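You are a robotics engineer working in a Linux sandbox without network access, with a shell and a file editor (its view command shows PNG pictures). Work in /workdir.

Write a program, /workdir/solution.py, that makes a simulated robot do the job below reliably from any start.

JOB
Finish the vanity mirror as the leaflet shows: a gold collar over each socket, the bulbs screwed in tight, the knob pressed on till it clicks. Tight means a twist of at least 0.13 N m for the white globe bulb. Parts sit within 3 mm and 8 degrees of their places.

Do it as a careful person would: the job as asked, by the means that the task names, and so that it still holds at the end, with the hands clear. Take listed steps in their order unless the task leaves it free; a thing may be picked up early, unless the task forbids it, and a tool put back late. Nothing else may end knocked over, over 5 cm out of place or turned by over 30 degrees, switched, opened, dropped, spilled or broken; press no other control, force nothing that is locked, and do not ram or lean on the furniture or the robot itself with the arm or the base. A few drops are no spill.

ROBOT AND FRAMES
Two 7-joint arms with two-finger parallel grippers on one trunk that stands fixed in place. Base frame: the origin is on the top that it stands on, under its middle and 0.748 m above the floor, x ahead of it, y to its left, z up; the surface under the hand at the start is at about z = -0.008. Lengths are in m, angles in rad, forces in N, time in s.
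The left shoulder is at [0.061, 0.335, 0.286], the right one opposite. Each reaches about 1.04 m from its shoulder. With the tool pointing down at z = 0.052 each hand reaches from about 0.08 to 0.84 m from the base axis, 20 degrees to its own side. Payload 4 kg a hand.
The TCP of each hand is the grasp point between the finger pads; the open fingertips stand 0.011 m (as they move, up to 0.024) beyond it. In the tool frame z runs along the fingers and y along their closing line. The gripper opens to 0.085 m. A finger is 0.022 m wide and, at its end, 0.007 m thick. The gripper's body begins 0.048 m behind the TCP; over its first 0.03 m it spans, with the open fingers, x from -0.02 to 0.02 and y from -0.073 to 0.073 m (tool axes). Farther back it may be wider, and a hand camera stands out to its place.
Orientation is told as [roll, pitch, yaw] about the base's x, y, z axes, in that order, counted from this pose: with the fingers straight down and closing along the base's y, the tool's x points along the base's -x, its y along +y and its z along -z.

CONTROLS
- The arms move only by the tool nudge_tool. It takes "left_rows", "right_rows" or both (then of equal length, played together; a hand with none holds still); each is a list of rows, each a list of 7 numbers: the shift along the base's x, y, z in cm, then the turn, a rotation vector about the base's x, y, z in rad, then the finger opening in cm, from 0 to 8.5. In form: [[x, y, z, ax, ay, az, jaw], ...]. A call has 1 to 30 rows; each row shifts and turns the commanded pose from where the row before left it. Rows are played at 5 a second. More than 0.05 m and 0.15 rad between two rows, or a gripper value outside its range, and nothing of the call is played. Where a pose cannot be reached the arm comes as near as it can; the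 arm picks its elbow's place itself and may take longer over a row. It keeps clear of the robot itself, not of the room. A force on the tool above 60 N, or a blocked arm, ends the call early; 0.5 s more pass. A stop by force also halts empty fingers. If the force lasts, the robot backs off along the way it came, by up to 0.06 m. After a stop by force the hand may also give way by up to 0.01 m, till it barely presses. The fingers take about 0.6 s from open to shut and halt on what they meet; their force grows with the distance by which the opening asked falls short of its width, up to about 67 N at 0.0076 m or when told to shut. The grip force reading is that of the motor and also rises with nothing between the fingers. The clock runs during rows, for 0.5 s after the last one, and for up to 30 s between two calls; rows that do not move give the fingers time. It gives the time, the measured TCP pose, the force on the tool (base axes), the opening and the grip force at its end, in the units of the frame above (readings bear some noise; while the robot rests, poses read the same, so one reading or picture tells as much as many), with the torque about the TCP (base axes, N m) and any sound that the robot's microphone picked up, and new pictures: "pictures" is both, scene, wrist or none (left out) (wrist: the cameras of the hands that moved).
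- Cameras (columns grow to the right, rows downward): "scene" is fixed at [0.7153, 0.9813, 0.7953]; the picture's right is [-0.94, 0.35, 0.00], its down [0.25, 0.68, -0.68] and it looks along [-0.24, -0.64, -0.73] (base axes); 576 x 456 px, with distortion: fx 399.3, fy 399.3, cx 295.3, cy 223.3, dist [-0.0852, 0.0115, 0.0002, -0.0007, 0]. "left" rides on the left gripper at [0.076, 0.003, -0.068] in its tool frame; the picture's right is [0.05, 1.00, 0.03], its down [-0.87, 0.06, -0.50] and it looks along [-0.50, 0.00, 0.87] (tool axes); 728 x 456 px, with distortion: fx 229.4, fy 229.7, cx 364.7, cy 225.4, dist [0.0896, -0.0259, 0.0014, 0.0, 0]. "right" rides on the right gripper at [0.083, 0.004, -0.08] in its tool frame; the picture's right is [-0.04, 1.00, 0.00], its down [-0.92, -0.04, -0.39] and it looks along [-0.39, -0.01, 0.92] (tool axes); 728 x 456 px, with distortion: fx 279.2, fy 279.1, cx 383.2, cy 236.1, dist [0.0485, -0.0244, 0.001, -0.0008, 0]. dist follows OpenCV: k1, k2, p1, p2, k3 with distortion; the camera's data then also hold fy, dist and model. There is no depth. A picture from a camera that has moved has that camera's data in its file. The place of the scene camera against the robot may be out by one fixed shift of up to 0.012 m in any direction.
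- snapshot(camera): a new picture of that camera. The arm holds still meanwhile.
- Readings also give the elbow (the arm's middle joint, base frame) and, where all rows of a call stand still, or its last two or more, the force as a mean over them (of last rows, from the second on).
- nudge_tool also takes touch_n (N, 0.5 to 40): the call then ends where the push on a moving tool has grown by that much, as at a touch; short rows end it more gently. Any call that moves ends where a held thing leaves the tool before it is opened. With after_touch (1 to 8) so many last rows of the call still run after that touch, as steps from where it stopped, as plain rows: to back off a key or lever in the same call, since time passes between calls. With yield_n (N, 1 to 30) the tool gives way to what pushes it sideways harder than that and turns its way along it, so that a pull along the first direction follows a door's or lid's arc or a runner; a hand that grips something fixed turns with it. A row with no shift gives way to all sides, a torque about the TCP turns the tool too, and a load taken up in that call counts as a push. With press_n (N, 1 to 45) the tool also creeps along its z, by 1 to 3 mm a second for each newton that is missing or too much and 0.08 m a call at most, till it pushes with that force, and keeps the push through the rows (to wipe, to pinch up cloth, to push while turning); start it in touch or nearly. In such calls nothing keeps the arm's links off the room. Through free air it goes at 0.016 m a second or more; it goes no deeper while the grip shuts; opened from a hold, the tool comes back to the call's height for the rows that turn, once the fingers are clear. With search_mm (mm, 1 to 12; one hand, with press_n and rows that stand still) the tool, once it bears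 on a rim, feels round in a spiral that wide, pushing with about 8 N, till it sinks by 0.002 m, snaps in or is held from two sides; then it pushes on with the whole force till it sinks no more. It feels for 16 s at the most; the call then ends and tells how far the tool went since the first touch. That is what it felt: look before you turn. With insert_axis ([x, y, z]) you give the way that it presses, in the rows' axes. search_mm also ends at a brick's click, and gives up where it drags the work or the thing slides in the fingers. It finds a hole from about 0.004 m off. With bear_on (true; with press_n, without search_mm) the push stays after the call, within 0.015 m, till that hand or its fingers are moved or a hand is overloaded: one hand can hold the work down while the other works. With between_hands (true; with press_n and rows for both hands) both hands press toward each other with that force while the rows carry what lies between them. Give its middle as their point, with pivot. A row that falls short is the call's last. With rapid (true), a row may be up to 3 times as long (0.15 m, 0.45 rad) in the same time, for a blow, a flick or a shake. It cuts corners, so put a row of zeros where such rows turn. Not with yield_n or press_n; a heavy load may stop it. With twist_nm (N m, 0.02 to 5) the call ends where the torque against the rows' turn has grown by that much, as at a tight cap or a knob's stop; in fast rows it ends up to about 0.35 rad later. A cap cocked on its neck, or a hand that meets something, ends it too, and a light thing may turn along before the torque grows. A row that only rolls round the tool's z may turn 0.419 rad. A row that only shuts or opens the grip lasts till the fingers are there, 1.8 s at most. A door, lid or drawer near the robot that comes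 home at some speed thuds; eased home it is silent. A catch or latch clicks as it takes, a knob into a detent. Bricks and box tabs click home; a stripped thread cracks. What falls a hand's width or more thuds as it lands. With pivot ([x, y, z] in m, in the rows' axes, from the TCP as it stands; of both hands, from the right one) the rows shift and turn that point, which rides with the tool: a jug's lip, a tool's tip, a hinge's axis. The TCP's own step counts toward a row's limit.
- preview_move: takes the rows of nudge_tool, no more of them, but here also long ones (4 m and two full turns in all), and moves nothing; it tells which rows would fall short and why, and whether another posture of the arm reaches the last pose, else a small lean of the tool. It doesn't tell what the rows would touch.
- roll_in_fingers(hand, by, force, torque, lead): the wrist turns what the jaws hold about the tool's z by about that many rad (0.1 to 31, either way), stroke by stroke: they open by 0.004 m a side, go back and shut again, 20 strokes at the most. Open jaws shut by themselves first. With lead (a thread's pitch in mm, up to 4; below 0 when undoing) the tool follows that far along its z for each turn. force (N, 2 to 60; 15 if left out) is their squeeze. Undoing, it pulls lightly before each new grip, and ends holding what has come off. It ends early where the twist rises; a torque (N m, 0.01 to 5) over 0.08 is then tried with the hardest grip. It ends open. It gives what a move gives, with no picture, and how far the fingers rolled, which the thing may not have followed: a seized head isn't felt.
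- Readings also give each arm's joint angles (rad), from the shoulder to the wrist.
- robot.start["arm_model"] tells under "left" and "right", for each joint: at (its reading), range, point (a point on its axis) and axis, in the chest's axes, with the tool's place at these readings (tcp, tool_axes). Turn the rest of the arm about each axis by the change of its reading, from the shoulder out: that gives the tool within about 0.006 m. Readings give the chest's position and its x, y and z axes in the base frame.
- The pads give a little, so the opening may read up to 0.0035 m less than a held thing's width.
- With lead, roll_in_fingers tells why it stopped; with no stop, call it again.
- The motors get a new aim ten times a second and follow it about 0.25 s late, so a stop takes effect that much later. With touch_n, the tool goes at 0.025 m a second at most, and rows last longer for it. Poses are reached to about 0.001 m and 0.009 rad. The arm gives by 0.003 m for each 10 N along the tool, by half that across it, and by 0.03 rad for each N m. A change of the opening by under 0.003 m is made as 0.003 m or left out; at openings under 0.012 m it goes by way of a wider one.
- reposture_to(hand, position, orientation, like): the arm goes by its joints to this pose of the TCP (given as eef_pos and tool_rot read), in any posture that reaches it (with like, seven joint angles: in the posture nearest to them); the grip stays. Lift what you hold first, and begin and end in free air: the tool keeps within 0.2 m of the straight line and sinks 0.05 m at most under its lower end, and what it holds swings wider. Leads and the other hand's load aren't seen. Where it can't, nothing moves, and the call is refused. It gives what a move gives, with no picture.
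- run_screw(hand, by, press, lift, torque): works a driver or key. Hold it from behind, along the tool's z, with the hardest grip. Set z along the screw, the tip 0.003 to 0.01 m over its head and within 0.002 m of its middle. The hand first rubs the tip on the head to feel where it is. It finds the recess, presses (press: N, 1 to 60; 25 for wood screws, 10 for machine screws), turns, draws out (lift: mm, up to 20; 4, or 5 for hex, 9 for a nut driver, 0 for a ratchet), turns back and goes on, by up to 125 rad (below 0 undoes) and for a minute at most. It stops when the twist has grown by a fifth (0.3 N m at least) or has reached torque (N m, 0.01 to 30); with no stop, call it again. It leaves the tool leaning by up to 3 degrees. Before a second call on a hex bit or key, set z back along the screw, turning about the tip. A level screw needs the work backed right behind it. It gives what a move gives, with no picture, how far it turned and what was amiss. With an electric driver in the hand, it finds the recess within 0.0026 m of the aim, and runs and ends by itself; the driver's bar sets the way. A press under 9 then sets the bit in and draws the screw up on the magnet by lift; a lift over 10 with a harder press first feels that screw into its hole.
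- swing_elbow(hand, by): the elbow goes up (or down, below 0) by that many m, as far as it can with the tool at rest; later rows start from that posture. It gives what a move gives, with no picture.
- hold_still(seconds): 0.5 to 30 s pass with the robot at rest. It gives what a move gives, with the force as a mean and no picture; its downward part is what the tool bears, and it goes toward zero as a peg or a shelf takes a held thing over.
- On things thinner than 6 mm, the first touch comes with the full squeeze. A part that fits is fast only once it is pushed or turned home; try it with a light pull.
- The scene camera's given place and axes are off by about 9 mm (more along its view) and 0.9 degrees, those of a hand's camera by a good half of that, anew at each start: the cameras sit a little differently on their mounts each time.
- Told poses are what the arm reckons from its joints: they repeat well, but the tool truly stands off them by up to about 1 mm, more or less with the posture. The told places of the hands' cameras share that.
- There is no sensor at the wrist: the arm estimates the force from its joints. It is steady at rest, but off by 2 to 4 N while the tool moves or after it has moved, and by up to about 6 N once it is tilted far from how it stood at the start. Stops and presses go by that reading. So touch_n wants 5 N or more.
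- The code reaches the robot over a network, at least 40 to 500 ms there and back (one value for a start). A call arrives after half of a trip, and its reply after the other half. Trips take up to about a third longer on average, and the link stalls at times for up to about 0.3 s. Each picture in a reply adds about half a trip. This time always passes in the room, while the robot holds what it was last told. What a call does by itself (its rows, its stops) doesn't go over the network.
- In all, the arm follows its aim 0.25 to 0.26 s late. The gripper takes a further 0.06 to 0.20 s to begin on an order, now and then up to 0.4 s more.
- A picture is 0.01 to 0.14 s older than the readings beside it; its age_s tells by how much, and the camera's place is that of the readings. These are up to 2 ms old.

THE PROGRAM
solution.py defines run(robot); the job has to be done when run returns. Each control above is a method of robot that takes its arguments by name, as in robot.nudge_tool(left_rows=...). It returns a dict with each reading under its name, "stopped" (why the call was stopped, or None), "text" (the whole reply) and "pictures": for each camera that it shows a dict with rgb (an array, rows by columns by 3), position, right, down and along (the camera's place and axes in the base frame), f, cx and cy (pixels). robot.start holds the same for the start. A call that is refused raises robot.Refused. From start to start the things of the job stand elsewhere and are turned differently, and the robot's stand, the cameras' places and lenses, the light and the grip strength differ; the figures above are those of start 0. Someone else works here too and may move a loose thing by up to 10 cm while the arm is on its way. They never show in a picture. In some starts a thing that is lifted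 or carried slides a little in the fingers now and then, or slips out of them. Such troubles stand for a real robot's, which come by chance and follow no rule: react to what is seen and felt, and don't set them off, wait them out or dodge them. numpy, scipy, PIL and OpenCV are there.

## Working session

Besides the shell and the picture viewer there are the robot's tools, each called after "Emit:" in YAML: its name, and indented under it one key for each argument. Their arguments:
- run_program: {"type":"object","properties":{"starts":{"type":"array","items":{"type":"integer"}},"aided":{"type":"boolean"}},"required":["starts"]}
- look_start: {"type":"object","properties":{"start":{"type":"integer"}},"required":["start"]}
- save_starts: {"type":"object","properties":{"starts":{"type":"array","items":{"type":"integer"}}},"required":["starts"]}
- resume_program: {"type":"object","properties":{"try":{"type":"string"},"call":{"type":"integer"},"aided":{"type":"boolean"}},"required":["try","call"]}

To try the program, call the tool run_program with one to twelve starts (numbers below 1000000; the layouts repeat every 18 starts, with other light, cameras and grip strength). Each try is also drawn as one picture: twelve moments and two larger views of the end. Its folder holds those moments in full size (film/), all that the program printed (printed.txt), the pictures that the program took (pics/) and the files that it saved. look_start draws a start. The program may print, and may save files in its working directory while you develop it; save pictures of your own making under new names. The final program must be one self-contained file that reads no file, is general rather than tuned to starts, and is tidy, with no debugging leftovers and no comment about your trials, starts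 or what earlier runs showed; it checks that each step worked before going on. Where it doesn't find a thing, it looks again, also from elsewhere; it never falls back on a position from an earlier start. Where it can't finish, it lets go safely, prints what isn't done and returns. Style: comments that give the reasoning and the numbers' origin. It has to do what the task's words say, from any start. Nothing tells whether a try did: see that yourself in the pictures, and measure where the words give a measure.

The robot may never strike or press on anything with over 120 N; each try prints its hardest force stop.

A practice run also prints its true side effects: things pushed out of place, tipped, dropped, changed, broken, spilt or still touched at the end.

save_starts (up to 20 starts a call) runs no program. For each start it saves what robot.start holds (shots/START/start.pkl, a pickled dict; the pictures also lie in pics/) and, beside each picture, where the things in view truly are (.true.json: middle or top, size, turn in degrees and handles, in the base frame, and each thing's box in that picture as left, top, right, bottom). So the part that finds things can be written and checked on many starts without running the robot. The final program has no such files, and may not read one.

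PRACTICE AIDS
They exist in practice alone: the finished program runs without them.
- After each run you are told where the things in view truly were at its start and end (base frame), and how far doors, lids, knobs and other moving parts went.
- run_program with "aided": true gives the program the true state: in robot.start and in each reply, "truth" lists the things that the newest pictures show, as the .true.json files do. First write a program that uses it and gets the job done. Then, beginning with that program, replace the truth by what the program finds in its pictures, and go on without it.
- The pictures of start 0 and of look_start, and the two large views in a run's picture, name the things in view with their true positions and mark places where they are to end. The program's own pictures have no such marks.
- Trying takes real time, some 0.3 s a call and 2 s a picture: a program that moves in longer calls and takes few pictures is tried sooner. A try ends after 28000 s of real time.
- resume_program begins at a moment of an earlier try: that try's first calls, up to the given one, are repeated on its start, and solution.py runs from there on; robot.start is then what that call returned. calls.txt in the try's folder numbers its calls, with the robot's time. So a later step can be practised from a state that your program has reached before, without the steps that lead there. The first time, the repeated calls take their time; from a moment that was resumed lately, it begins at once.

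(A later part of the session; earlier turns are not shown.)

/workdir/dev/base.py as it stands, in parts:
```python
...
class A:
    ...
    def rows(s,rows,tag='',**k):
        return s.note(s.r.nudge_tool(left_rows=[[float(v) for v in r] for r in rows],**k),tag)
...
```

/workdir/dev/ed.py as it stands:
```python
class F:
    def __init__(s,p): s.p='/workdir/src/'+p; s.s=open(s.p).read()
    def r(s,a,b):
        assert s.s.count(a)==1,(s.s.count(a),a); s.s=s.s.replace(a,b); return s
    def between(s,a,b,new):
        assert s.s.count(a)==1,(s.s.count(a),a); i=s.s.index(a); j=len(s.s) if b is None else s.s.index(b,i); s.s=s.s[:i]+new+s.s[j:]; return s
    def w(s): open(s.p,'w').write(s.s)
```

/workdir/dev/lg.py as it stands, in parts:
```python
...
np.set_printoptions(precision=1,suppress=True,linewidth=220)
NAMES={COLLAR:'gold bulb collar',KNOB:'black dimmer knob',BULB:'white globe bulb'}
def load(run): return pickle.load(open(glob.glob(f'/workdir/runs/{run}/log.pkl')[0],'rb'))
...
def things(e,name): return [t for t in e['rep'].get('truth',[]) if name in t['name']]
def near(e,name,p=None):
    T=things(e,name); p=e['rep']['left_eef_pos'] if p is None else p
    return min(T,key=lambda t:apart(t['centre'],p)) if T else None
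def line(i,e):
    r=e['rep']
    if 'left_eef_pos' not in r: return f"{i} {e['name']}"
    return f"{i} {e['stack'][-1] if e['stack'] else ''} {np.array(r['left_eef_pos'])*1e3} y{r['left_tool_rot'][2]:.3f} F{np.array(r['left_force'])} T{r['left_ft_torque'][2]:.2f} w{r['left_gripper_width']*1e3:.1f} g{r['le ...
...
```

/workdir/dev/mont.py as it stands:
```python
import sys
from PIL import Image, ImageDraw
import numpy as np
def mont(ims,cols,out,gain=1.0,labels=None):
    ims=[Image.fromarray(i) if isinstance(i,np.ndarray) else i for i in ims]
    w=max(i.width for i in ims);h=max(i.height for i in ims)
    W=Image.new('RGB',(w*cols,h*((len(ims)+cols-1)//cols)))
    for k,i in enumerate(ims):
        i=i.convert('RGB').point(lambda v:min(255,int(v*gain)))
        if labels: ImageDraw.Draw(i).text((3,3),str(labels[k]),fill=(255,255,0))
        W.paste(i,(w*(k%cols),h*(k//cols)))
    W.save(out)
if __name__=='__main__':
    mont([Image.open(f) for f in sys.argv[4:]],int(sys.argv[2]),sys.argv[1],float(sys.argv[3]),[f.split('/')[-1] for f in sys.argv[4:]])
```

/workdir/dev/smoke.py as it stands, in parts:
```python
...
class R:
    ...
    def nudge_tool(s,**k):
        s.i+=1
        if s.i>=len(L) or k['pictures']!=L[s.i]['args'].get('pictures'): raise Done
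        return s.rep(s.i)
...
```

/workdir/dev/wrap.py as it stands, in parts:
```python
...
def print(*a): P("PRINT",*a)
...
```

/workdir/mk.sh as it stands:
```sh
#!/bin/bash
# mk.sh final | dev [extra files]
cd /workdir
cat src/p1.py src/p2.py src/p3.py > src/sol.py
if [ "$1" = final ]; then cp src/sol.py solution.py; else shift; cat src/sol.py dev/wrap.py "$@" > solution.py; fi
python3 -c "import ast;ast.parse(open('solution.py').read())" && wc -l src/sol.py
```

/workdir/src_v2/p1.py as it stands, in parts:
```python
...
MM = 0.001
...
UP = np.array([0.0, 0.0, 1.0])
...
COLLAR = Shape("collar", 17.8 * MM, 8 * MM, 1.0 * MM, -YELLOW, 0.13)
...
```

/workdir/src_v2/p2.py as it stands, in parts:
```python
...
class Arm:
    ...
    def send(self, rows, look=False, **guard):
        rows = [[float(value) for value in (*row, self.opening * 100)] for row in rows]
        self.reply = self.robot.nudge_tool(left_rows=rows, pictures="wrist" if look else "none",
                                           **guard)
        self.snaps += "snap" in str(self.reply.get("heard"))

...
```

```bash
cd /workdir/dev && sed -n 50,54p ../runs/018_start100/calls.txt | cut -c1-200; python3 - <<'E'
from lg import *
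L=load('018_start100')
for i in (50,51,52,53,54): print(line(i,L[i]),L[i]['rep']['time_s'])
for i in (50,54): print(near(L[i],'bulb collar'),things(L[i],'pink'))
for i,e in enumerate(L[:100]):
    if e['stack'][-1:]==['feel_in'] and 'touch_n' in e['args']: print(i,len(e['args']['left_rows']),str(e['rep']['stopped'])[:18],'%.2f'%(e['rep']['time_s']-L[i-1]['rep']['time_s']),end='; ')
print(np.round(L[52]['args']['left_rows'][:2],4).tolist())
open('/tmp/rows.txt','w').write(repr(L[52]['args']['left_rows']))
E
```

```text
50 165.3 s nudge_tool
51 167.0 s nudge_tool
52 172.3 s nudge_tool
53 173.7 s nudge_tool
54 175.5 s nudge_tool
50 travel [354.4 436.9 107.3] y-2.789 F[1.9 1.7 0.6] T-0.05 w36.4 g46   165.3
51 feel_in [360.  437.7  70.2] y-2.798 F[ 1.7 -0.3  2.2] T-0.10 w36.4 g46   167.0
52 feel_in [359.4 438.3  42.6] y-2.798 F[ 1.1 -0.1  5.8] T-0.06 w36.4 g46 STOP  172.3
53 let_go [359.4 438.2  42.6] y-2.798 F[1.  1.1 1.2] T-0.08 w46.1 g0   173.7
54 check_seated [360.  437.8  93. ] y-2.790 F[1.6 0.4 0.4] T-0.18 w46.1 g0   175.5
{'name': 'gold bulb collar', 'centre': [0.355, 0.437, 0.096], 'size': [0.037, 0.037, 0.016], 'yaw': -170.0, 'tilt': 0, 'foot_top_z': [0.087, 0.104]} [{'name': 'pink vanity mirror', 'centre': [0.49, 0.477, 0.014], 'size': [0.266, 0.245, 0.047], 'yaw': -123.0, 'tilt': 0, 'foot_top_z': [-0.009, 0.038]}]
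{'name': 'gold bulb collar', 'centre': [0.36, 0.438, 0.028], 'size': [0.037, 0.037, 0.016], 'yaw': -170.0, 'tilt': 0, 'foot_top_z': [0.019, 0.036]} [{'name': 'pink vanity mirror', 'centre': [0.49, 0.477, 0.014], 'size': [0.266, 0.245, 0.047], 'yaw': -124.0, 'tilt': 0, 'foot_top_z': [-0.009, 0.038]}]
17 22 stopped in row 22  5.50; 27 22 None 5.10; 42 22 stopped in row 22  5.60; 52 22 stopped in row 22  5.30; 62 22 stopped in row 22  5.40; 82 22 stopped in row 14  3.60; 84 18 stopped in row 10  2.70; 86 18 stopped in row 9 ( 2.50; 88 18 stopped in row 18  4.50; 98 15 stopped in row 10  2.70; [[0.0, 0.0, 0.0, 0.0, 0.0, 0.0, 2.8408], [0.0, 0.0, -0.1448, 0.0, 0.0, 0.0, 2.8408]]
```

```bash
cd /workdir && cat > solution.py <<'E'
def run(robot):
    out=[]
    for n in range(11):
        r=robot.nudge_tool(left_rows=[[0,0,-0.1448,0,0,0,2.8408]]*2)
        out.append((round(r['left_eef_pos'][2]*1e3,1),r['left_force'][2],r['stopped']))
        if r['stopped']: break
    print(out)
E
```

```text
(no output)
```

Emit:
resume_program:
  try: "runs/018_start100"
  call: 51

```text
start 100: the program ran to its end; ended at 180 s after 11 calls; force stops 1, the hardest at 60 N; side effects: vanity collar5 is still touched; picture: runs/019_start100/film.png
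truly, at the start (base frame, m): pink vanity mirror middle [0.49, 0.477, 0.014], turned -123.0 degrees; gold bulb collar middle [0.67, 0.668, 0.003], turned -141.0 degrees; gold bulb collar middle [0.731, 0.649, 0.003], turned -86.0 degrees; gold bulb collar middle [0.771, 0.61, 0.003], turned -83.0 degrees; gold bulb collar middle [0.629, 0.636, 0.003], turned 56.0 degrees; gold bulb collar middle [0.693, 0.603, 0.003], turned -50.0 degrees; gold bulb collar middle [0.749, 0.535, 0.003], turned 25.0 degrees; white globe bulb middle [0.372, 0.314, 0.028], turned 129.0 degrees; white globe bulb middle [0.428, 0.254, 0.028], turned 38.0 degrees; white globe bulb middle [0.484, 0.194, 0.028], turned 0.0 degrees; white globe bulb middle [0.323, 0.267, 0.028], turned 121.0 degrees; white globe bulb middle [0.379, 0.208, 0.028], turned -39.0 degrees; white globe bulb middle [0.435, 0.148, 0.028], turned -12.0 degrees; black dimmer knob middle [0.617, 0.707, 0.003], turned -133.0 degrees; blue collar tray middle [0.678, 0.643, -0.003], turned -130.0 degrees; purple pyjama t-shirt middle [0.256, 0.069, 0.021], its own corners (two of the hem, then the upper outer ends) [[0.286, -0.038, -0.004], [0.151, 0.045, -0.004], [0.202, 0.04, 0.009], [0.334, 0.044, -0.004]], the middle of its top edge [0.21, 0.133, -0.004], 21% lying open
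truly, at the end (base frame, m): pink vanity mirror middle [0.49, 0.477, 0.014], turned -124.0 degrees; gold bulb collar middle [0.476, 0.612, 0.028], turned 55.0 degrees; gold bulb collar middle [0.621, 0.516, 0.028], turned 13.0 degrees; gold bulb collar middle [0.742, 0.599, 0.003], turned -83.0 degrees; gold bulb collar middle [0.547, 0.564, 0.028], turned 56.0 degrees; gold bulb collar middle [0.36, 0.438, 0.031], turned -171.0 degrees; gold bulb collar middle [0.749, 0.535, 0.003], turned 25.0 degrees; white globe bulb middle [0.372, 0.314, 0.028], turned 129.0 degrees; white globe bulb middle [0.428, 0.254, 0.028], turned 38.0 degrees; white globe bulb middle [0.484, 0.194, 0.028], turned 0.0 degrees; white globe bulb middle [0.323, 0.267, 0.028], turned 121.0 degrees; white globe bulb middle [0.379, 0.208, 0.028], turned -39.0 degrees; white globe bulb middle [0.435, 0.148, 0.028], turned -12.0 degrees; black dimmer knob middle [0.617, 0.707, 0.003], turned -133.0 degrees; grey bulb tray middle [0.403, 0.231, 0.002], turned -137.0 degrees; blue collar tray middle [0.678, 0.643, -0.003], turned -130.0 degrees
[(67.6, 2.4, None), (64.8, 1.0, None), (62.4, 0.4, None), (59.2, -0.2, None), (56.2, 0.1, None), (53.6, 0.8, None), (50.9, 1.0, None), (48.2, 0.3, None), (45.6, 0.4, None), (43.0, 3.1, None), (42.6, 1.2, 'stopped in row 2 (left hand): the force on the tool passed its limit at 60 N (the readings are from after the stop); the commanded pose is now the measured one')]
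```

```bash
cd /workdir && cat > solution.py <<'E'
def run(robot):
    robot.nudge_tool(left_rows=[[0,0,-0.1448,0,0,0,2.8408]]*18)
    for n in range(14):
        r=robot.nudge_tool(left_rows=[[0,0,-0.04,0,0,0,2.8408]]*2,pictures='wrist')
        t=min((t for t in r['truth'] if 'bulb collar' in t['name']),key=lambda t:abs(t['centre'][0]-.36))
        print(round(r['left_eef_pos'][2]*1e3,1),r['left_force'][2],bool(r['stopped']),t['centre'][2],r['left_gripper_force'],end=' | ')
        if r['stopped']: break
E
```

```text
(no output)
```

Emit:
resume_program:
  try: "runs/018_start100"
  call: 51
  aided: true

```text
start 100: the program ran to its end; ended at 177 s after 5 calls; force stops 1, the hardest at 60 N; side effects: vanity collar5 is still touched; picture: runs/020_start100/film.png
truly, at the start (base frame, m): pink vanity mirror middle [0.49, 0.477, 0.014], turned -123.0 degrees; gold bulb collar middle [0.67, 0.668, 0.003], turned -141.0 degrees; gold bulb collar middle [0.731, 0.649, 0.003], turned -86.0 degrees; gold bulb collar middle [0.771, 0.61, 0.003], turned -83.0 degrees; gold bulb collar middle [0.629, 0.636, 0.003], turned 56.0 degrees; gold bulb collar middle [0.693, 0.603, 0.003], turned -50.0 degrees; gold bulb collar middle [0.749, 0.535, 0.003], turned 25.0 degrees; white globe bulb middle [0.372, 0.314, 0.028], turned 129.0 degrees; white globe bulb middle [0.428, 0.254, 0.028], turned 38.0 degrees; white globe bulb middle [0.484, 0.194, 0.028], turned 0.0 degrees; white globe bulb middle [0.323, 0.267, 0.028], turned 121.0 degrees; white globe bulb middle [0.379, 0.208, 0.028], turned -39.0 degrees; white globe bulb middle [0.435, 0.148, 0.028], turned -12.0 degrees; black dimmer knob middle [0.617, 0.707, 0.003], turned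 -133.0 degrees; blue collar tray middle [0.678, 0.643, -0.003], turned -130.0 degrees; purple pyjama t-shirt middle [0.256, 0.069, 0.021], its own corners (two of the hem, then the upper outer ends) [[0.286, -0.038, -0.004], [0.151, 0.045, -0.004], [0.202, 0.04, 0.009], [0.334, 0.044, -0.004]], the middle of its top edge [0.21, 0.133, -0.004], 21% lying open
truly, at the end (base frame, m): pink vanity mirror middle [0.49, 0.477, 0.014], turned -123.0 degrees; gold bulb collar middle [0.476, 0.612, 0.028], turned 55.0 degrees; gold bulb collar middle [0.621, 0.516, 0.028], turned 13.0 degrees; gold bulb collar middle [0.742, 0.599, 0.003], turned -83.0 degrees; gold bulb collar middle [0.547, 0.564, 0.028], turned 56.0 degrees; gold bulb collar middle [0.36, 0.438, 0.031], turned -171.0 degrees; gold bulb collar middle [0.749, 0.535, 0.003], turned 25.0 degrees; white globe bulb middle [0.372, 0.314, 0.028], turned 129.0 degrees; white globe bulb middle [0.428, 0.254, 0.028], turned 38.0 degrees; white globe bulb middle [0.484, 0.194, 0.028], turned 0.0 degrees; white globe bulb middle [0.323, 0.267, 0.028], turned 121.0 degrees; white globe bulb middle [0.379, 0.208, 0.028], turned -39.0 degrees; white globe bulb middle [0.435, 0.148, 0.028], turned -12.0 degrees; black dimmer knob middle [0.617, 0.707, 0.003], turned -133.0 degrees; grey bulb tray middle [0.403, 0.231, 0.002], turned -137.0 degrees; blue collar tray middle [0.678, 0.643, -0.003], turned -130.0 degrees
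44.3 0.1 False 0.033 45.7 | 44.3 0.1 False 0.033 45.7 | 43.0 -0.2 False 0.031 46.5 | 42.8 1.1 True 0.031 45.8 |
```

```bash
cd /workdir && cat > solution.py <<'E'
def run(robot):
    def go(dz,jaw,n=1):
        r=robot.nudge_tool(left_rows=[[0,0,dz/10,0,0,0,jaw]]*n)
        print(round(r['left_eef_pos'][2]*1e3,1),r['left_force'][2],str(r['stopped'])[68:78],r['left_gripper_force'],end=' | ')
    go(-1.448,2.8408,18)
    for n in range(8): go(-.6,2.8408)
    print('open'); go(2,2.8408,2); go(0,4.4,4)
    for n in range(8): go(-1.2,4.4)
E
```

```text
(no output)
```

Emit:
resume_program:
  try: "runs/018_start100"
  call: 51

```text
start 100: the program ran to its end; ended at 191 s after 19 calls; force stops 1, the hardest at 60 N; side effects: vanity is still touched; picture: runs/021_start100/film.png
truly, at the start (base frame, m): pink vanity mirror middle [0.49, 0.477, 0.014], turned -123.0 degrees; gold bulb collar middle [0.67, 0.668, 0.003], turned -141.0 degrees; gold bulb collar middle [0.731, 0.649, 0.003], turned -86.0 degrees; gold bulb collar middle [0.771, 0.61, 0.003], turned -83.0 degrees; gold bulb collar middle [0.629, 0.636, 0.003], turned 56.0 degrees; gold bulb collar middle [0.693, 0.603, 0.003], turned -50.0 degrees; gold bulb collar middle [0.749, 0.535, 0.003], turned 25.0 degrees; white globe bulb middle [0.372, 0.314, 0.028], turned 129.0 degrees; white globe bulb middle [0.428, 0.254, 0.028], turned 38.0 degrees; white globe bulb middle [0.484, 0.194, 0.028], turned 0.0 degrees; white globe bulb middle [0.323, 0.267, 0.028], turned 121.0 degrees; white globe bulb middle [0.379, 0.208, 0.028], turned -39.0 degrees; white globe bulb middle [0.435, 0.148, 0.028], turned -12.0 degrees; black dimmer knob middle [0.617, 0.707, 0.003],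 turned -133.0 degrees; blue collar tray middle [0.678, 0.643, -0.003], turned -130.0 degrees; purple pyjama t-shirt middle [0.256, 0.069, 0.021], its own corners (two of the hem, then the upper outer ends) [[0.286, -0.038, -0.004], [0.151, 0.045, -0.004], [0.202, 0.04, 0.009], [0.334, 0.044, -0.004]], the middle of its top edge [0.21, 0.133, -0.004], 21% lying open
truly, at the end (base frame, m): pink vanity mirror middle [0.49, 0.477, 0.014], turned -124.0 degrees; gold bulb collar middle [0.476, 0.612, 0.028], turned 55.0 degrees; gold bulb collar middle [0.621, 0.516, 0.028], turned 13.0 degrees; gold bulb collar middle [0.742, 0.599, 0.003], turned -83.0 degrees; gold bulb collar middle [0.547, 0.564, 0.028], turned 56.0 degrees; gold bulb collar middle [0.36, 0.438, 0.028], turned -170.0 degrees; gold bulb collar middle [0.749, 0.535, 0.003], turned 25.0 degrees; white globe bulb middle [0.372, 0.314, 0.028], turned 129.0 degrees; white globe bulb middle [0.428, 0.254, 0.028], turned 38.0 degrees; white globe bulb middle [0.484, 0.194, 0.028], turned 0.0 degrees; white globe bulb middle [0.323, 0.267, 0.028], turned 121.0 degrees; white globe bulb middle [0.379, 0.208, 0.028], turned -39.0 degrees; white globe bulb middle [0.435, 0.148, 0.028], turned -12.0 degrees; black dimmer knob middle [0.617, 0.707, 0.003], turned -133.0 degrees; grey bulb tray middle [0.403, 0.231, 0.002], turned -137.0 degrees; blue collar tray middle [0.678, 0.643, -0.003], turned -130.0 degrees
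45.4 -0.3  46.1 | 44.3 0.5  45.7 | 44.3 0.3  46.6 | 43.0 0.1  45.1 | 43.1 -0.2  45.9 | 42.8 1.3  45.8 | 42.6 2.0  at 60 N ( 45.9 | 42.6 1.5  45.5 | 42.6 5.7  45.6 | open
47.4 0.9  46.2 | 47.3 0.5  0.0 | 45.9 1.0  0.1 | 45.1 1.1  0.0 | 43.6 1.1  0.1 | 42.0 1.2  0.0 | 41.6 2.4  0.1 | 41.5 6.7  1.3 | 41.5 9.5  0.7 | 41.5 12.2  1.0 |
```

```bash
cd /workdir/dev && python3 - <<'E'
from ed import F
f=F('p3.py')
f.r("""        rim, short, lowest = 0.0""","""        # Under a collar's seat the fingertips would meet the mirror.
        beyond = (0.5 if shape is COLLAR else 3) * MM
        rim, short, lowest = 0.0""")
f.r("offset - 4 * MM * UP","offset - beyond * UP")
f.w()
E
cd ..; ./mk.sh dev
```

```text
1216 src/sol.py
```

Emit:
run_program:
  starts: [124,125,126,127,128,129,130,131,132,133]
  aided: true

```text
start 124: the program ran to its end; ended at 1071 s after 460 calls; force stops 0; side effects: none; picture: runs/022_start124/film.png
truly, at the start (base frame, m): pink vanity mirror middle [0.552, 0.439, 0.014], turned -136.0 degrees; gold bulb collar middle [0.662, 0.711, 0.004], turned 159.0 degrees; gold bulb collar middle [0.703, 0.652, 0.004], turned -43.0 degrees; gold bulb collar middle [0.743, 0.626, 0.004], turned -177.0 degrees; gold bulb collar middle [0.607, 0.642, 0.004], turned 132.0 degrees; gold bulb collar middle [0.65, 0.609, 0.004], turned 100.0 degrees; gold bulb collar middle [0.716, 0.561, 0.004], turned -109.0 degrees; white globe bulb middle [0.366, 0.359, 0.027], turned 80.0 degrees; white globe bulb middle [0.417, 0.302, 0.027], turned 147.0 degrees; white globe bulb middle [0.467, 0.246, 0.027], turned -37.0 degrees; white globe bulb middle [0.32, 0.317, 0.027], turned -136.0 degrees; white globe bulb middle [0.37, 0.261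, 0.027], turned 35.0 degrees; white globe bulb middle [0.421, 0.205, 0.027], turned -64.0 degrees; black dimmer knob middle [0.585, 0.688, 0.005], turned 79.0 degrees; purple pyjama t-shirt middle [0.288, 0.064, 0.022], its own corners (two of the hem, then the upper outer ends) [[0.317, -0.044, -0.002], [0.183, 0.04, -0.002], [0.234, 0.034, 0.011], [0.366, 0.037, -0.002]], the middle of its top edge [0.243, 0.128, -0.002], 22% lying open; white laundry basket middle [0.276, 0.049, 0.023], turned -41.0 degrees
truly, at the end (base frame, m): pink vanity mirror middle [0.555, 0.439, 0.014], turned -136.0 degrees; gold bulb collar middle [0.541, 0.315, 0.027], turned 175.0 degrees; gold bulb collar middle [0.43, 0.431, 0.027], turned 7.0 degrees; gold bulb collar middle [0.569, 0.563, 0.027], turned 88.0 degrees; gold bulb collar middle [0.68, 0.448, 0.027], turned 113.0 degrees; gold bulb collar middle [0.485, 0.373, 0.027], turned 97.0 degrees; gold bulb collar middle [0.625, 0.506, 0.027], turned -114.0 degrees; white globe bulb middle [0.485, 0.373, 0.05], turned -10.0 degrees; white globe bulb middle [0.68, 0.448, 0.05], turned -29.0 degrees; white globe bulb middle [0.569, 0.564, 0.05], turned -102.0 degrees; white globe bulb middle [0.541, 0.315, 0.05], turned -72.0 degrees; white globe bulb middle [0.43, 0.431, 0.05], turned -165.0 degrees; white globe bulb middle [0.624, 0.506, 0.05], turned -109.0 degrees; black dimmer knob middle [0.495, 0.502, 0.029], turned -34.0 degrees; purple pyjama t-shirt middle [0.288, 0.064, 0.022], its own corners (two of the hem, then the upper outer ends) [[0.317, -0.044, -0.002], [0.183, 0.04, -0.002], [0.234, 0.034, 0.011], [0.366, 0.037, -0.002]], the middle of its top edge [0.243, 0.128, -0.002], 22% lying open; white laundry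 basket middle [0.276, 0.049, 0.023], turned -41.0 degrees

start 125: the program ran to its end; ended at 1174 s after 517 calls; force stops 0; side effects: none; picture: runs/022_start125/film.png
truly, at the start (base frame, m): pink vanity mirror middle [0.535, 0.457, 0.013], turned -126.0 degrees; gold bulb collar middle [0.659, 0.676, 0.002], turned -35.0 degrees; gold bulb collar middle [0.708, 0.637, 0.002], turned 68.0 degrees; gold bulb collar middle [0.757, 0.592, 0.002], turned -9.0 degrees; gold bulb collar middle [0.616, 0.614, 0.002], turned -107.0 degrees; gold bulb collar middle [0.684, 0.591, 0.002], turned 72.0 degrees; gold bulb collar middle [0.743, 0.548, 0.002], turned -167.0 degrees; white globe bulb middle [0.334, 0.379, 0.025], turned 41.0 degrees; white globe bulb middle [0.397, 0.338, 0.025], turned -52.0 degrees; white globe bulb middle [0.46, 0.298, 0.025], turned 138.0 degrees; white globe bulb middle [0.301, 0.327, 0.025], turned 37.0 degrees; white globe bulb middle [0.364, 0.286, 0.025], turned -165.0 degrees; white globe bulb middle [0.427, 0.246, 0.025], turned -61.0 degrees; black dimmer knob middle [0.6, 0.696, 0.003], turned -20.0 degrees; grey bulb tray middle [0.38, 0.312, 0.001], turned -123.0 degrees
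truly, at the end (base frame, m): pink vanity mirror middle [0.541, 0.457, 0.013], turned -126.0 degrees; gold bulb collar middle [0.534, 0.581, 0.025], turned 154.0 degrees; gold bulb collar middle [0.598, 0.534, 0.025], turned 33.0 degrees; gold bulb collar middle [0.484, 0.38, 0.025], turned 11.0 degrees; gold bulb collar middle [0.661, 0.487, 0.025], turned -143.0 degrees; gold bulb collar middle [0.42, 0.428, 0.025], turned -168.0 degrees; gold bulb collar middle [0.549, 0.334, 0.025], turned -128.0 degrees; white globe bulb middle [0.598, 0.534, 0.048], turned 134.0 degrees; white globe bulb middle [0.662, 0.487, 0.048], turned -133.0 degrees; white globe bulb middle [0.534, 0.581, 0.048], turned 161.0 degrees; white globe bulb middle [0.549, 0.333, 0.048], turned -165.0 degrees; white globe bulb middle [0.42, 0.428, 0.048], turned 103.0 degrees; white globe bulb middle [0.484, 0.38, 0.048], turned -53.0 degrees; black dimmer knob middle [0.472, 0.508, 0.027], turned 164.0 degrees; vanity mirror leaflet middle [0.813, 0.354, 0.123], turned -138.0 degrees; grey bulb tray middle [0.38, 0.312, 0.001], turned -123.0 degrees

start 126: the program ran to its end; ended at 1127 s after 481 calls; force stops 0; side effects: none; picture: runs/022_start126/film.png
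truly, at the start (base frame, m): pink vanity mirror middle [0.544, 0.443, 0.015], turned -136.0 degrees; gold bulb collar middle [0.658, 0.675, 0.004], turned -64.0 degrees; gold bulb collar middle [0.724, 0.599, 0.004], turned 96.0 degrees; gold bulb collar middle [0.757, 0.564, 0.004], turned -8.0 degrees; gold bulb collar middle [0.642, 0.622, 0.004], turned 139.0 degrees; gold bulb collar middle [0.675, 0.584, 0.004], turned 72.0 degrees; gold bulb collar middle [0.716, 0.529, 0.004], turned -154.0 degrees; white globe bulb middle [0.316, 0.368, 0.028], turned 157.0 degrees; white globe bulb middle [0.362, 0.304, 0.028], turned 79.0 degrees; white globe bulb middle [0.409, 0.241, 0.028], turned 38.0 degrees; white globe bulb middle [0.264, 0.329, 0.028], turned -88.0 degrees; white globe bulb middle [0.31, 0.266, 0.028], turned 144.0 degrees; white globe bulb middle [0.356, 0.202, 0.028], turned -105.0 degrees; black dimmer knob middle [0.601, 0.666, 0.004], turned 90.0 degrees; blue collar tray middle [0.685, 0.616, -0.001], turned -134.0 degrees; purple pyjama t-shirt middle [0.259, 0.057, 0.022], its own corners (two of the hem, then the upper outer ends) [[0.28, -0.053, -0.002], [0.153, 0.042, -0.002], [0.203, 0.032, 0.011], [0.334, 0.024, -0.003]], the middle of its top edge [0.219, 0.124, -0.002], 21% lying open
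truly, at the end (base frame, m): pink vanity mirror middle [0.553, 0.444, 0.015], turned -136.0 degrees; gold bulb collar middle [0.567, 0.573, 0.028], turned 81.0 degrees; gold bulb collar middle [0.482, 0.375, 0.028], turned 137.0 degrees; gold bulb collar middle [0.539, 0.315, 0.028], turned 33.0 degrees; gold bulb collar middle [0.683, 0.454, 0.028], turned 100.0 degrees; gold bulb collar middle [0.424, 0.434, 0.028], turned -163.0 degrees; gold bulb collar middle [0.625, 0.513, 0.028], turned -164.0 degrees; white globe bulb middle [0.683, 0.454, 0.052], turned 123.0 degrees; white globe bulb middle [0.625, 0.514, 0.052], turned -145.0 degrees; white globe bulb middle [0.567, 0.574, 0.052], turned -166.0 degrees; white globe bulb middle [0.539, 0.314, 0.052], turned -177.0 degrees; white globe bulb middle [0.481, 0.374, 0.052], turned -114.0 degrees; white globe bulb middle [0.423, 0.434, 0.052], turned -103.0 degrees; black dimmer knob middle [0.49, 0.509, 0.03], turned -29.0 degrees; purple pyjama t-shirt middle [0.259, 0.057, 0.022], its own corners (two of the hem, then the upper outer ends) [[0.28, -0.053, -0.002], [0.153, 0.042, -0.002], [0.203, 0.032, 0.011], [0.334, 0.024, -0.003]], the middle of its top edge [0.219, 0.124, -0.002], 21% lying open; white laundry basket middle [0.246, 0.044, 0.023], turned -46.0 degrees

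start 127: the program ran to its end; ended at 1070 s after 444 calls; force stops 0; side effects: none; picture: runs/022_start127/film.png
truly, at the start (base frame, m): pink vanity mirror middle [0.489, 0.549, 0.012], turned -126.0 degrees; gold bulb collar middle [0.641, 0.771, 0.002], turned -60.0 degrees; gold bulb collar middle [0.677, 0.735, 0.002], turned 104.0 degrees; gold bulb collar middle [0.737, 0.692, 0.002], turned 67.0 degrees; gold bulb collar middle [0.593, 0.725, 0.002], turned -76.0 degrees; gold bulb collar middle [0.651, 0.675, 0.002], turned -55.0 degrees; gold bulb collar middle [0.69, 0.64, 0.002], turned 38.0 degrees; white globe bulb middle [0.272, 0.451, 0.026], turned 69.0 degrees; white globe bulb middle [0.338, 0.411, 0.026], turned 28.0 degrees; white globe bulb middle [0.405, 0.372, 0.026], turned -41.0 degrees; white globe bulb middle [0.239, 0.396, 0.026], turned 85.0 degrees; white globe bulb middle [0.306, 0.356, 0.026], turned -154.0 degrees; white globe bulb middle [0.373, 0.317, 0.026], turned 40.0 degrees; black dimmer knob middle [0.582, 0.786, 0.002], turned 102.0 degrees; grey bulb tray middle [0.322, 0.384, 0.001], turned -121.0 degrees; blue collar tray middle [0.65, 0.737, -0.004], turned -131.0 degrees
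truly, at the end (base frame, m): pink vanity mirror middle [0.494, 0.55, 0.012], turned -126.0 degrees; gold bulb collar middle [0.485, 0.678, 0.025], turned 141.0 degrees; gold bulb collar middle [0.552, 0.63, 0.025], turned 5.0 degrees; gold bulb collar middle [0.619, 0.582, 0.025], turned -148.0 degrees; gold bulb collar middle [0.369, 0.518, 0.025], turned -106.0 degrees; gold bulb collar middle [0.436, 0.47, 0.025], turned -49.0 degrees; gold bulb collar middle [0.504, 0.422, 0.025], turned 78.0 degrees; white globe bulb middle [0.619, 0.582, 0.049], turned 156.0 degrees; white globe bulb middle [0.552, 0.63, 0.049], turned -131.0 degrees; white globe bulb middle [0.485, 0.678, 0.049], turned 161.0 degrees; white globe bulb middle [0.504, 0.421, 0.049], turned 66.0 degrees; white globe bulb middle [0.37, 0.517, 0.049], turned -81.0 degrees; white globe bulb middle [0.437, 0.469, 0.049], turned -143.0 degrees; black dimmer knob middle [0.422, 0.602, 0.028], turned -18.0 degrees; grey bulb tray middle [0.322, 0.384, 0.001], turned -121.0 degrees; blue collar tray middle [0.65, 0.737, -0.004], turned -131.0 degrees

start 128: the program ran to its end; ended at 1169 s after 478 calls; force stops 0; side effects: none; picture: runs/022_start128/film.png
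truly, at the start (base frame, m): pink vanity mirror middle [0.538, 0.468, 0.022], turned -133.0 degrees; gold bulb collar middle [0.595, 0.751, 0.011], turned 81.0 degrees; gold bulb collar middle [0.659, 0.712, 0.011], turned -93.0 degrees; gold bulb collar middle [0.723, 0.647, 0.011], turned -41.0 degrees; gold bulb collar middle [0.556, 0.7, 0.011], turned 103.0 degrees; gold bulb collar middle [0.61, 0.646, 0.011], turned 122.0 degrees; gold bulb collar middle [0.685, 0.604, 0.011], turned 121.0 degrees; white globe bulb middle [0.28, 0.416, 0.036], turned 127.0 degrees; white globe bulb middle [0.342, 0.366, 0.036], turned -130.0 degrees; white globe bulb middle [0.405, 0.315, 0.036], turned 28.0 degrees; white globe bulb middle [0.238, 0.365, 0.036], turned -40.0 degrees; white globe bulb middle [0.301, 0.314, 0.036], turned -128.0 degrees; white globe bulb middle [0.363, 0.263, 0.036], turned -49.0 degrees; black dimmer knob middle [0.527, 0.753, 0.011], turned -62.0 degrees; purple pyjama t-shirt middle [0.272, 0.079, 0.029], its own corners (two of the hem, then the upper outer ends) [[0.306, -0.027, 0.005], [0.168, 0.05, 0.005], [0.219, 0.047, 0.018], [0.35, 0.057, 0.004]], the middle of its top edge [0.223, 0.141, 0.004], 22% lying open; white laundry basket middle [0.26, 0.064, 0.029], turned -38.0 degrees
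truly, at the end (base frame, m): pink vanity mirror middle [0.54, 0.471, 0.022], turned -138.0 degrees; gold bulb collar middle [0.557, 0.604, 0.035], turned -74.0 degrees; gold bulb collar middle [0.615, 0.54, 0.035], turned 95.0 degrees; gold bulb collar middle [0.673, 0.477, 0.035], turned -137.0 degrees; gold bulb collar middle [0.406, 0.464, 0.035], turned -152.0 degrees; gold bulb collar middle [0.522, 0.337, 0.035], turned 148.0 degrees; gold bulb collar middle [0.464, 0.4, 0.035], turned -108.0 degrees; white globe bulb middle [0.464, 0.401, 0.061], turned -136.0 degrees; white globe bulb middle [0.616, 0.54, 0.061], turned 10.0 degrees; white globe bulb middle [0.522, 0.338, 0.061], turned 51.0 degrees; white globe bulb middle [0.406, 0.465, 0.061], turned 47.0 degrees; white globe bulb middle [0.674, 0.477, 0.061], turned -152.0 degrees; white globe bulb middle [0.558, 0.603, 0.061], turned 89.0 degrees; black dimmer knob middle [0.477, 0.539, 0.038], turned 128.0 degrees; purple pyjama t-shirt middle [0.272, 0.079, 0.029], its own corners (two of the hem, then the upper outer ends) [[0.306, -0.027, 0.005], [0.168, 0.05, 0.005], [0.219, 0.047, 0.018], [0.35, 0.057, 0.004]], the middle of its top edge [0.223, 0.141, 0.004], 22% lying open; white laundry basket middle [0.26, 0.064, 0.029], turned -38.0 degrees

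start 129: the program ran to its end; ended at 1074 s after 457 calls; force stops 0; side effects: none; picture: runs/022_start129/film.png
truly, at the start (base frame, m): pink vanity mirror middle [0.573, 0.483, 0.015], turned -125.0 degrees; gold bulb collar middle [0.625, 0.763, 0.005], turned 13.0 degrees; gold bulb collar middle [0.676, 0.707, 0.005], turned -17.0 degrees; gold bulb collar middle [0.728, 0.701, 0.005], turned -167.0 degrees; gold bulb collar middle [0.587, 0.702, 0.005], turned -3.0 degrees; gold bulb collar middle [0.647, 0.665, 0.005], turned 74.0 degrees; gold bulb collar middle [0.708, 0.643, 0.005], turned -20.0 degrees; white globe bulb middle [0.39, 0.392, 0.028], turned -145.0 degrees; white globe bulb middle [0.44, 0.336, 0.028], turned -134.0 degrees; white globe bulb middle [0.49, 0.28, 0.028], turned -27.0 degrees; white globe bulb middle [0.344, 0.35, 0.028], turned 165.0 degrees; white globe bulb middle [0.394, 0.295, 0.028], turned -134.0 degrees; white globe bulb middle [0.444, 0.239, 0.028], turned -17.0 degrees; black dimmer knob middle [0.546, 0.734, 0.005], turned -157.0 degrees; grey bulb tray middle [0.417, 0.315, 0.004], turned -138.0 degrees; purple pyjama t-shirt middle [0.309, 0.092, 0.024], its own corners (two of the hem, then the upper outer ends) [[0.344, -0.014, -0.001], [0.206, 0.064, 0.0], [0.257, 0.061, 0.013], [0.388, 0.07, -0.001]], the middle of its top edge [0.262, 0.155, -0.001], 21% lying open
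truly, at the end (base frame, m): pink vanity mirror middle [0.581, 0.481, 0.015], turned -125.0 degrees; gold bulb collar middle [0.636, 0.559, 0.027], turned -172.0 degrees; gold bulb collar middle [0.526, 0.404, 0.027], turned 68.0 degrees; gold bulb collar middle [0.591, 0.358, 0.027], turned -127.0 degrees; gold bulb collar middle [0.461, 0.449, 0.027], turned 116.0 degrees; gold bulb collar middle [0.701, 0.514, 0.027], turned 43.0 degrees; gold bulb collar middle [0.571, 0.605, 0.027], turned -20.0 degrees; white globe bulb middle [0.701, 0.514, 0.051], turned 9.0 degrees; white globe bulb middle [0.636, 0.559, 0.051], turned -161.0 degrees; white globe bulb middle [0.571, 0.605, 0.051], turned -124.0 degrees; white globe bulb middle [0.526, 0.403, 0.051], turned 29.0 degrees; white globe bulb middle [0.461, 0.449, 0.051], turned -5.0 degrees; white globe bulb middle [0.592, 0.358, 0.051], turned 1.0 degrees; black dimmer knob middle [0.511, 0.531, 0.03], turned 52.0 degrees; purple pyjama t-shirt middle [0.309, 0.092, 0.024], its own corners (two of the hem, then the upper outer ends) [[0.344, -0.014, -0.001], [0.206, 0.064, 0.0], [0.257, 0.061, 0.013], [0.388, 0.07, -0.001]], the middle of its top edge [0.262, 0.155, -0.001], 21% lying open; white laundry basket middle [0.298, 0.078, 0.026], turned -39.0 degrees

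start 130: the program ran to its end; ended at 1159 s after 482 calls; force stops 0; side effects: none; picture: runs/022_start130/film.png
truly, at the start (base frame, m): pink vanity mirror middle [0.494, 0.484, 0.015], turned -40.0 degrees; gold bulb collar middle [0.652, 0.704, 0.003], turned -40.0 degrees; gold bulb collar middle [0.667, 0.647, 0.003], turned 162.0 degrees; gold bulb collar middle [0.723, 0.619, 0.003], turned 82.0 degrees; gold bulb collar middle [0.569, 0.675, 0.003], turned 78.0 degrees; gold bulb collar middle [0.627, 0.609, 0.003], turned -53.0 degrees; gold bulb collar middle [0.696, 0.554, 0.003], turned -38.0 degrees; white globe bulb middle [0.348, 0.367, 0.029], turned 79.0 degrees; white globe bulb middle [0.407, 0.309, 0.029], turned 149.0 degrees; white globe bulb middle [0.467, 0.251, 0.029], turned 160.0 degrees; white globe bulb middle [0.3, 0.318, 0.029], turned 9.0 degrees; white globe bulb middle [0.359, 0.26, 0.029], turned -34.0 degrees; white globe bulb middle [0.419, 0.202, 0.029], turned 44.0 degrees; black dimmer knob middle [0.571, 0.727, 0.004], turned 14.0 degrees; purple pyjama t-shirt middle [0.268, 0.061, 0.021], its own corners (two of the hem, then the upper outer ends) [[0.3, -0.045, -0.003], [0.164, 0.035, -0.003], [0.215, 0.031, 0.01], [0.347, 0.037, -0.004]], the middle of its top edge [0.222, 0.125, -0.004], 22% lying open; blue collar tray middle [0.637, 0.661, -0.002], turned -134.0 degrees
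truly, at the end (base frame, m): pink vanity mirror middle [0.498, 0.487, 0.015], turned -41.0 degrees; gold bulb collar middle [0.635, 0.485, 0.029], turned 75.0 degrees; gold bulb collar middle [0.475, 0.622, 0.029], turned 122.0 degrees; gold bulb collar middle [0.578, 0.419, 0.029], turned 143.0 degrees; gold bulb collar middle [0.418, 0.555, 0.029], turned 3.0 degrees; gold bulb collar middle [0.361, 0.489, 0.029], turned -98.0 degrees; gold bulb collar middle [0.522, 0.351, 0.029], turned 13.0 degrees; white globe bulb middle [0.521, 0.351, 0.054], turned -174.0 degrees; white globe bulb middle [0.418, 0.555, 0.054], turned -118.0 degrees; white globe bulb middle [0.36, 0.488, 0.054], turned 173.0 degrees; white globe bulb middle [0.579, 0.418, 0.054], turned -34.0 degrees; white globe bulb middle [0.475, 0.623, 0.054], turned -126.0 degrees; white globe bulb middle [0.636, 0.485, 0.054], turned 171.0 degrees; black dimmer knob middle [0.436, 0.414, 0.031], turned -97.0 degrees; purple pyjama t-shirt middle [0.268, 0.061, 0.021], its own corners (two of the hem, then the upper outer ends) [[0.3, -0.045, -0.003], [0.164, 0.035, -0.003], [0.215, 0.031, 0.01], [0.347, 0.037, -0.004]], the middle of its top edge [0.222, 0.125, -0.004], 22% lying open; white laundry basket middle [0.256, 0.047, 0.019], turned -40.0 degrees

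start 131: the program ran to its end; ended at 1262 s after 500 calls; force stops 0; side effects: none; picture: runs/022_start131/film.png
truly, at the start (base frame, m): pink vanity mirror middle [0.596, 0.449, 0.014], turned -136.0 degrees; gold bulb collar middle [0.696, 0.702, 0.003], turned -84.0 degrees; gold bulb collar middle [0.753, 0.663, 0.003], turned 134.0 degrees; gold bulb collar middle [0.804, 0.572, 0.003], turned 93.0 degrees; gold bulb collar middle [0.655, 0.668, 0.003], turned 42.0 degrees; gold bulb collar middle [0.728, 0.605, 0.003], turned 15.0 degrees; gold bulb collar middle [0.746, 0.547, 0.003], turned -142.0 degrees; white globe bulb middle [0.393, 0.377, 0.027], turned 37.0 degrees; white globe bulb middle [0.434, 0.31, 0.027], turned -168.0 degrees; white globe bulb middle [0.476, 0.243, 0.027], turned 117.0 degrees; white globe bulb middle [0.338, 0.342, 0.027], turned 150.0 degrees; white globe bulb middle [0.379, 0.276, 0.027], turned -23.0 degrees; white globe bulb middle [0.421, 0.209, 0.027], turned 32.0 degrees; black dimmer knob middle [0.636, 0.721, 0.003], turned -176.0 degrees; purple pyjama t-shirt middle [0.3, 0.081, 0.021], its own corners (two of the hem, then the upper outer ends) [[0.323, -0.028, -0.003], [0.194, 0.064, -0.003], [0.244, 0.056, 0.01], [0.376, 0.05, -0.004]], the middle of its top edge [0.259, 0.148, -0.003], 21% lying open; white laundry basket middle [0.287, 0.068, 0.022], turned -45.0 degrees
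truly, at the end (base frame, m): pink vanity mirror middle [0.607, 0.451, 0.014], turned -137.0 degrees; gold bulb collar middle [0.68, 0.52, 0.027], turned 165.0 degrees; gold bulb collar middle [0.737, 0.459, 0.027], turned -127.0 degrees; gold bulb collar middle [0.535, 0.382, 0.027], turned 156.0 degrees; gold bulb collar middle [0.623, 0.58, 0.027], turned -99.0 degrees; gold bulb collar middle [0.477, 0.442, 0.027], turned -66.0 degrees; gold bulb collar middle [0.592, 0.322, 0.027], turned -103.0 degrees; white globe bulb middle [0.68, 0.52, 0.051], turned -74.0 degrees; white globe bulb middle [0.534, 0.382, 0.051], turned -19.0 degrees; white globe bulb middle [0.623, 0.581, 0.051], turned -31.0 degrees; white globe bulb middle [0.737, 0.459, 0.051], turned -172.0 degrees; white globe bulb middle [0.477, 0.443, 0.051], turned 15.0 degrees; white globe bulb middle [0.592, 0.322, 0.051], turned -35.0 degrees; black dimmer knob middle [0.545, 0.517, 0.029], turned 62.0 degrees; vanity mirror leaflet middle [0.845, 0.276, 0.127], turned -134.0 degrees; purple pyjama t-shirt middle [0.3, 0.081, 0.021], its own corners (two of the hem, then the upper outer ends) [[0.323, -0.028, -0.003], [0.194, 0.064, -0.003], [0.244, 0.056, 0.01], [0.376, 0.05, -0.004]], the middle of its top edge [0.259, 0.148, -0.003], 21% lying open

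start 132: the program ran to its end; ended at 1229 s after 514 calls; force stops 0; side effects: none; picture: runs/022_start132/film.png
truly, at the start (base frame, m): pink vanity mirror middle [0.52, 0.417, 0.016], turned -132.0 degrees; gold bulb collar middle [0.687, 0.645, 0.005], turned -108.0 degrees; gold bulb collar middle [0.712, 0.598, 0.005], turned 174.0 degrees; gold bulb collar middle [0.763, 0.567, 0.005], turned 38.0 degrees; gold bulb collar middle [0.651, 0.607, 0.005], turned -87.0 degrees; gold bulb collar middle [0.684, 0.547, 0.005], turned -144.0 degrees; gold bulb collar middle [0.713, 0.504, 0.005], turned 9.0 degrees; white globe bulb middle [0.308, 0.332, 0.03], turned 57.0 degrees; white globe bulb middle [0.374, 0.283, 0.03], turned -112.0 degrees; white globe bulb middle [0.439, 0.233, 0.03], turned -176.0 degrees; white globe bulb middle [0.268, 0.278, 0.03], turned -88.0 degrees; white globe bulb middle [0.333, 0.229, 0.03], turned 120.0 degrees; white globe bulb middle [0.398, 0.18, 0.03], turned -98.0 degrees; black dimmer knob middle [0.608, 0.648, 0.006], turned -39.0 degrees; purple pyjama t-shirt middle [0.258, 0.046, 0.023], its own corners (two of the hem, then the upper outer ends) [[0.283, -0.063, -0.002], [0.152, 0.026, -0.002], [0.203, 0.019, 0.012], [0.334, 0.017, -0.002]], the middle of its top edge [0.215, 0.112, -0.002], 21% lying open; white laundry basket middle [0.245, 0.032, 0.022], turned -43.0 degrees
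truly, at the end (base frame, m): pink vanity mirror middle [0.524, 0.416, 0.016], turned -133.0 degrees; gold bulb collar middle [0.595, 0.492, 0.03], turned -114.0 degrees; gold bulb collar middle [0.453, 0.34, 0.03], turned -163.0 degrees; gold bulb collar middle [0.389, 0.399, 0.03], turned -8.0 degrees; gold bulb collar middle [0.532, 0.552, 0.03], turned 97.0 degrees; gold bulb collar middle [0.659, 0.434, 0.03], turned -16.0 degrees; gold bulb collar middle [0.517, 0.281, 0.03], turned 46.0 degrees; white globe bulb middle [0.389, 0.399, 0.055], turned -106.0 degrees; white globe bulb middle [0.595, 0.493, 0.055], turned -155.0 degrees; white globe bulb middle [0.531, 0.552, 0.055], turned 165.0 degrees; white globe bulb middle [0.453, 0.34, 0.055], turned -167.0 degrees; white globe bulb middle [0.659, 0.433, 0.055], turned -53.0 degrees; white globe bulb middle [0.517, 0.281, 0.055], turned -1.0 degrees; black dimmer knob middle [0.455, 0.48, 0.033], turned -155.0 degrees; purple pyjama t-shirt middle [0.258, 0.046, 0.023], its own corners (two of the hem, then the upper outer ends) [[0.283, -0.063, -0.002], [0.152, 0.026, -0.002], [0.203, 0.019, 0.012], [0.334, 0.017, -0.002]], the middle of its top edge [0.215, 0.112, -0.002], 21% lying open; vanity mirror leaflet middle [0.688, 0.146, 0.117], turned -140.0 degrees

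start 133: the program ran to its end; ended at 1280 s after 480 calls; force stops 1, the hardest at 81 N; side effects: none; picture: runs/022_start133/film.png
truly, at the start (base frame, m): pink vanity mirror middle [0.546, 0.488, 0.012], turned -124.0 degrees; gold bulb collar middle [0.604, 0.754, 0.002], turned 126.0 degrees; gold bulb collar middle [0.652, 0.714, 0.002], turned 89.0 degrees; gold bulb collar middle [0.735, 0.661, 0.002], turned 51.0 degrees; gold bulb collar middle [0.582, 0.707, 0.002], turned -129.0 degrees; gold bulb collar middle [0.62, 0.655, 0.002], turned 109.0 degrees; gold bulb collar middle [0.679, 0.633, 0.002], turned 57.0 degrees; white globe bulb middle [0.369, 0.35, 0.025], turned 32.0 degrees; white globe bulb middle [0.433, 0.309, 0.025], turned -162.0 degrees; white globe bulb middle [0.497, 0.269, 0.025], turned -8.0 degrees; white globe bulb middle [0.336, 0.297, 0.025], turned 150.0 degrees; white globe bulb middle [0.4, 0.257, 0.025], turned 7.0 degrees; white globe bulb middle [0.463, 0.217, 0.025], turned 58.0 degrees; black dimmer knob middle [0.553, 0.738, 0.002], turned -5.0 degrees; purple pyjama t-shirt middle [0.297, 0.067, 0.021], its own corners (two of the hem, then the upper outer ends) [[0.333, -0.039, -0.004], [0.194, 0.037, -0.004], [0.245, 0.035, 0.009], [0.376, 0.045, -0.004]], the middle of its top edge [0.249, 0.129, -0.004], 22% lying open; white laundry basket middle [0.286, 0.052, 0.023], turned -38.0 degrees
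truly, at the end (base frame, m): pink vanity mirror middle [0.556, 0.495, 0.012], turned -125.0 degrees; gold bulb collar middle [0.611, 0.573, 0.024], turned -40.0 degrees; gold bulb collar middle [0.676, 0.527, 0.024], turned 53.0 degrees; gold bulb collar middle [0.5, 0.417, 0.024], turned 135.0 degrees; gold bulb collar middle [0.566, 0.371, 0.024], turned -125.0 degrees; gold bulb collar middle [0.436, 0.463, 0.024], turned -121.0 degrees; gold bulb collar middle [0.546, 0.619, 0.024], turned -114.0 degrees; white globe bulb middle [0.611, 0.573, 0.048], turned 84.0 degrees; white globe bulb middle [0.677, 0.527, 0.048], turned 50.0 degrees; white globe bulb middle [0.546, 0.62, 0.048], turned -42.0 degrees; white globe bulb middle [0.5, 0.417, 0.048], turned -148.0 degrees; white globe bulb middle [0.435, 0.463, 0.048], turned -150.0 degrees; white globe bulb middle [0.566, 0.371, 0.048], turned -40.0 degrees; black dimmer knob middle [0.485, 0.545, 0.027], turned -126.0 degrees; purple pyjama t-shirt middle [0.297, 0.067, 0.021], its own corners (two of the hem, then the upper outer ends) [[0.333, -0.039, -0.004], [0.194, 0.037, -0.004], [0.245, 0.035, 0.009], [0.376, 0.045, -0.004]], the middle of its top edge [0.249, 0.129, -0.004], 22% lying open; white laundry basket middle [0.286, 0.052, 0.023], turned -38.0 degrees
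```

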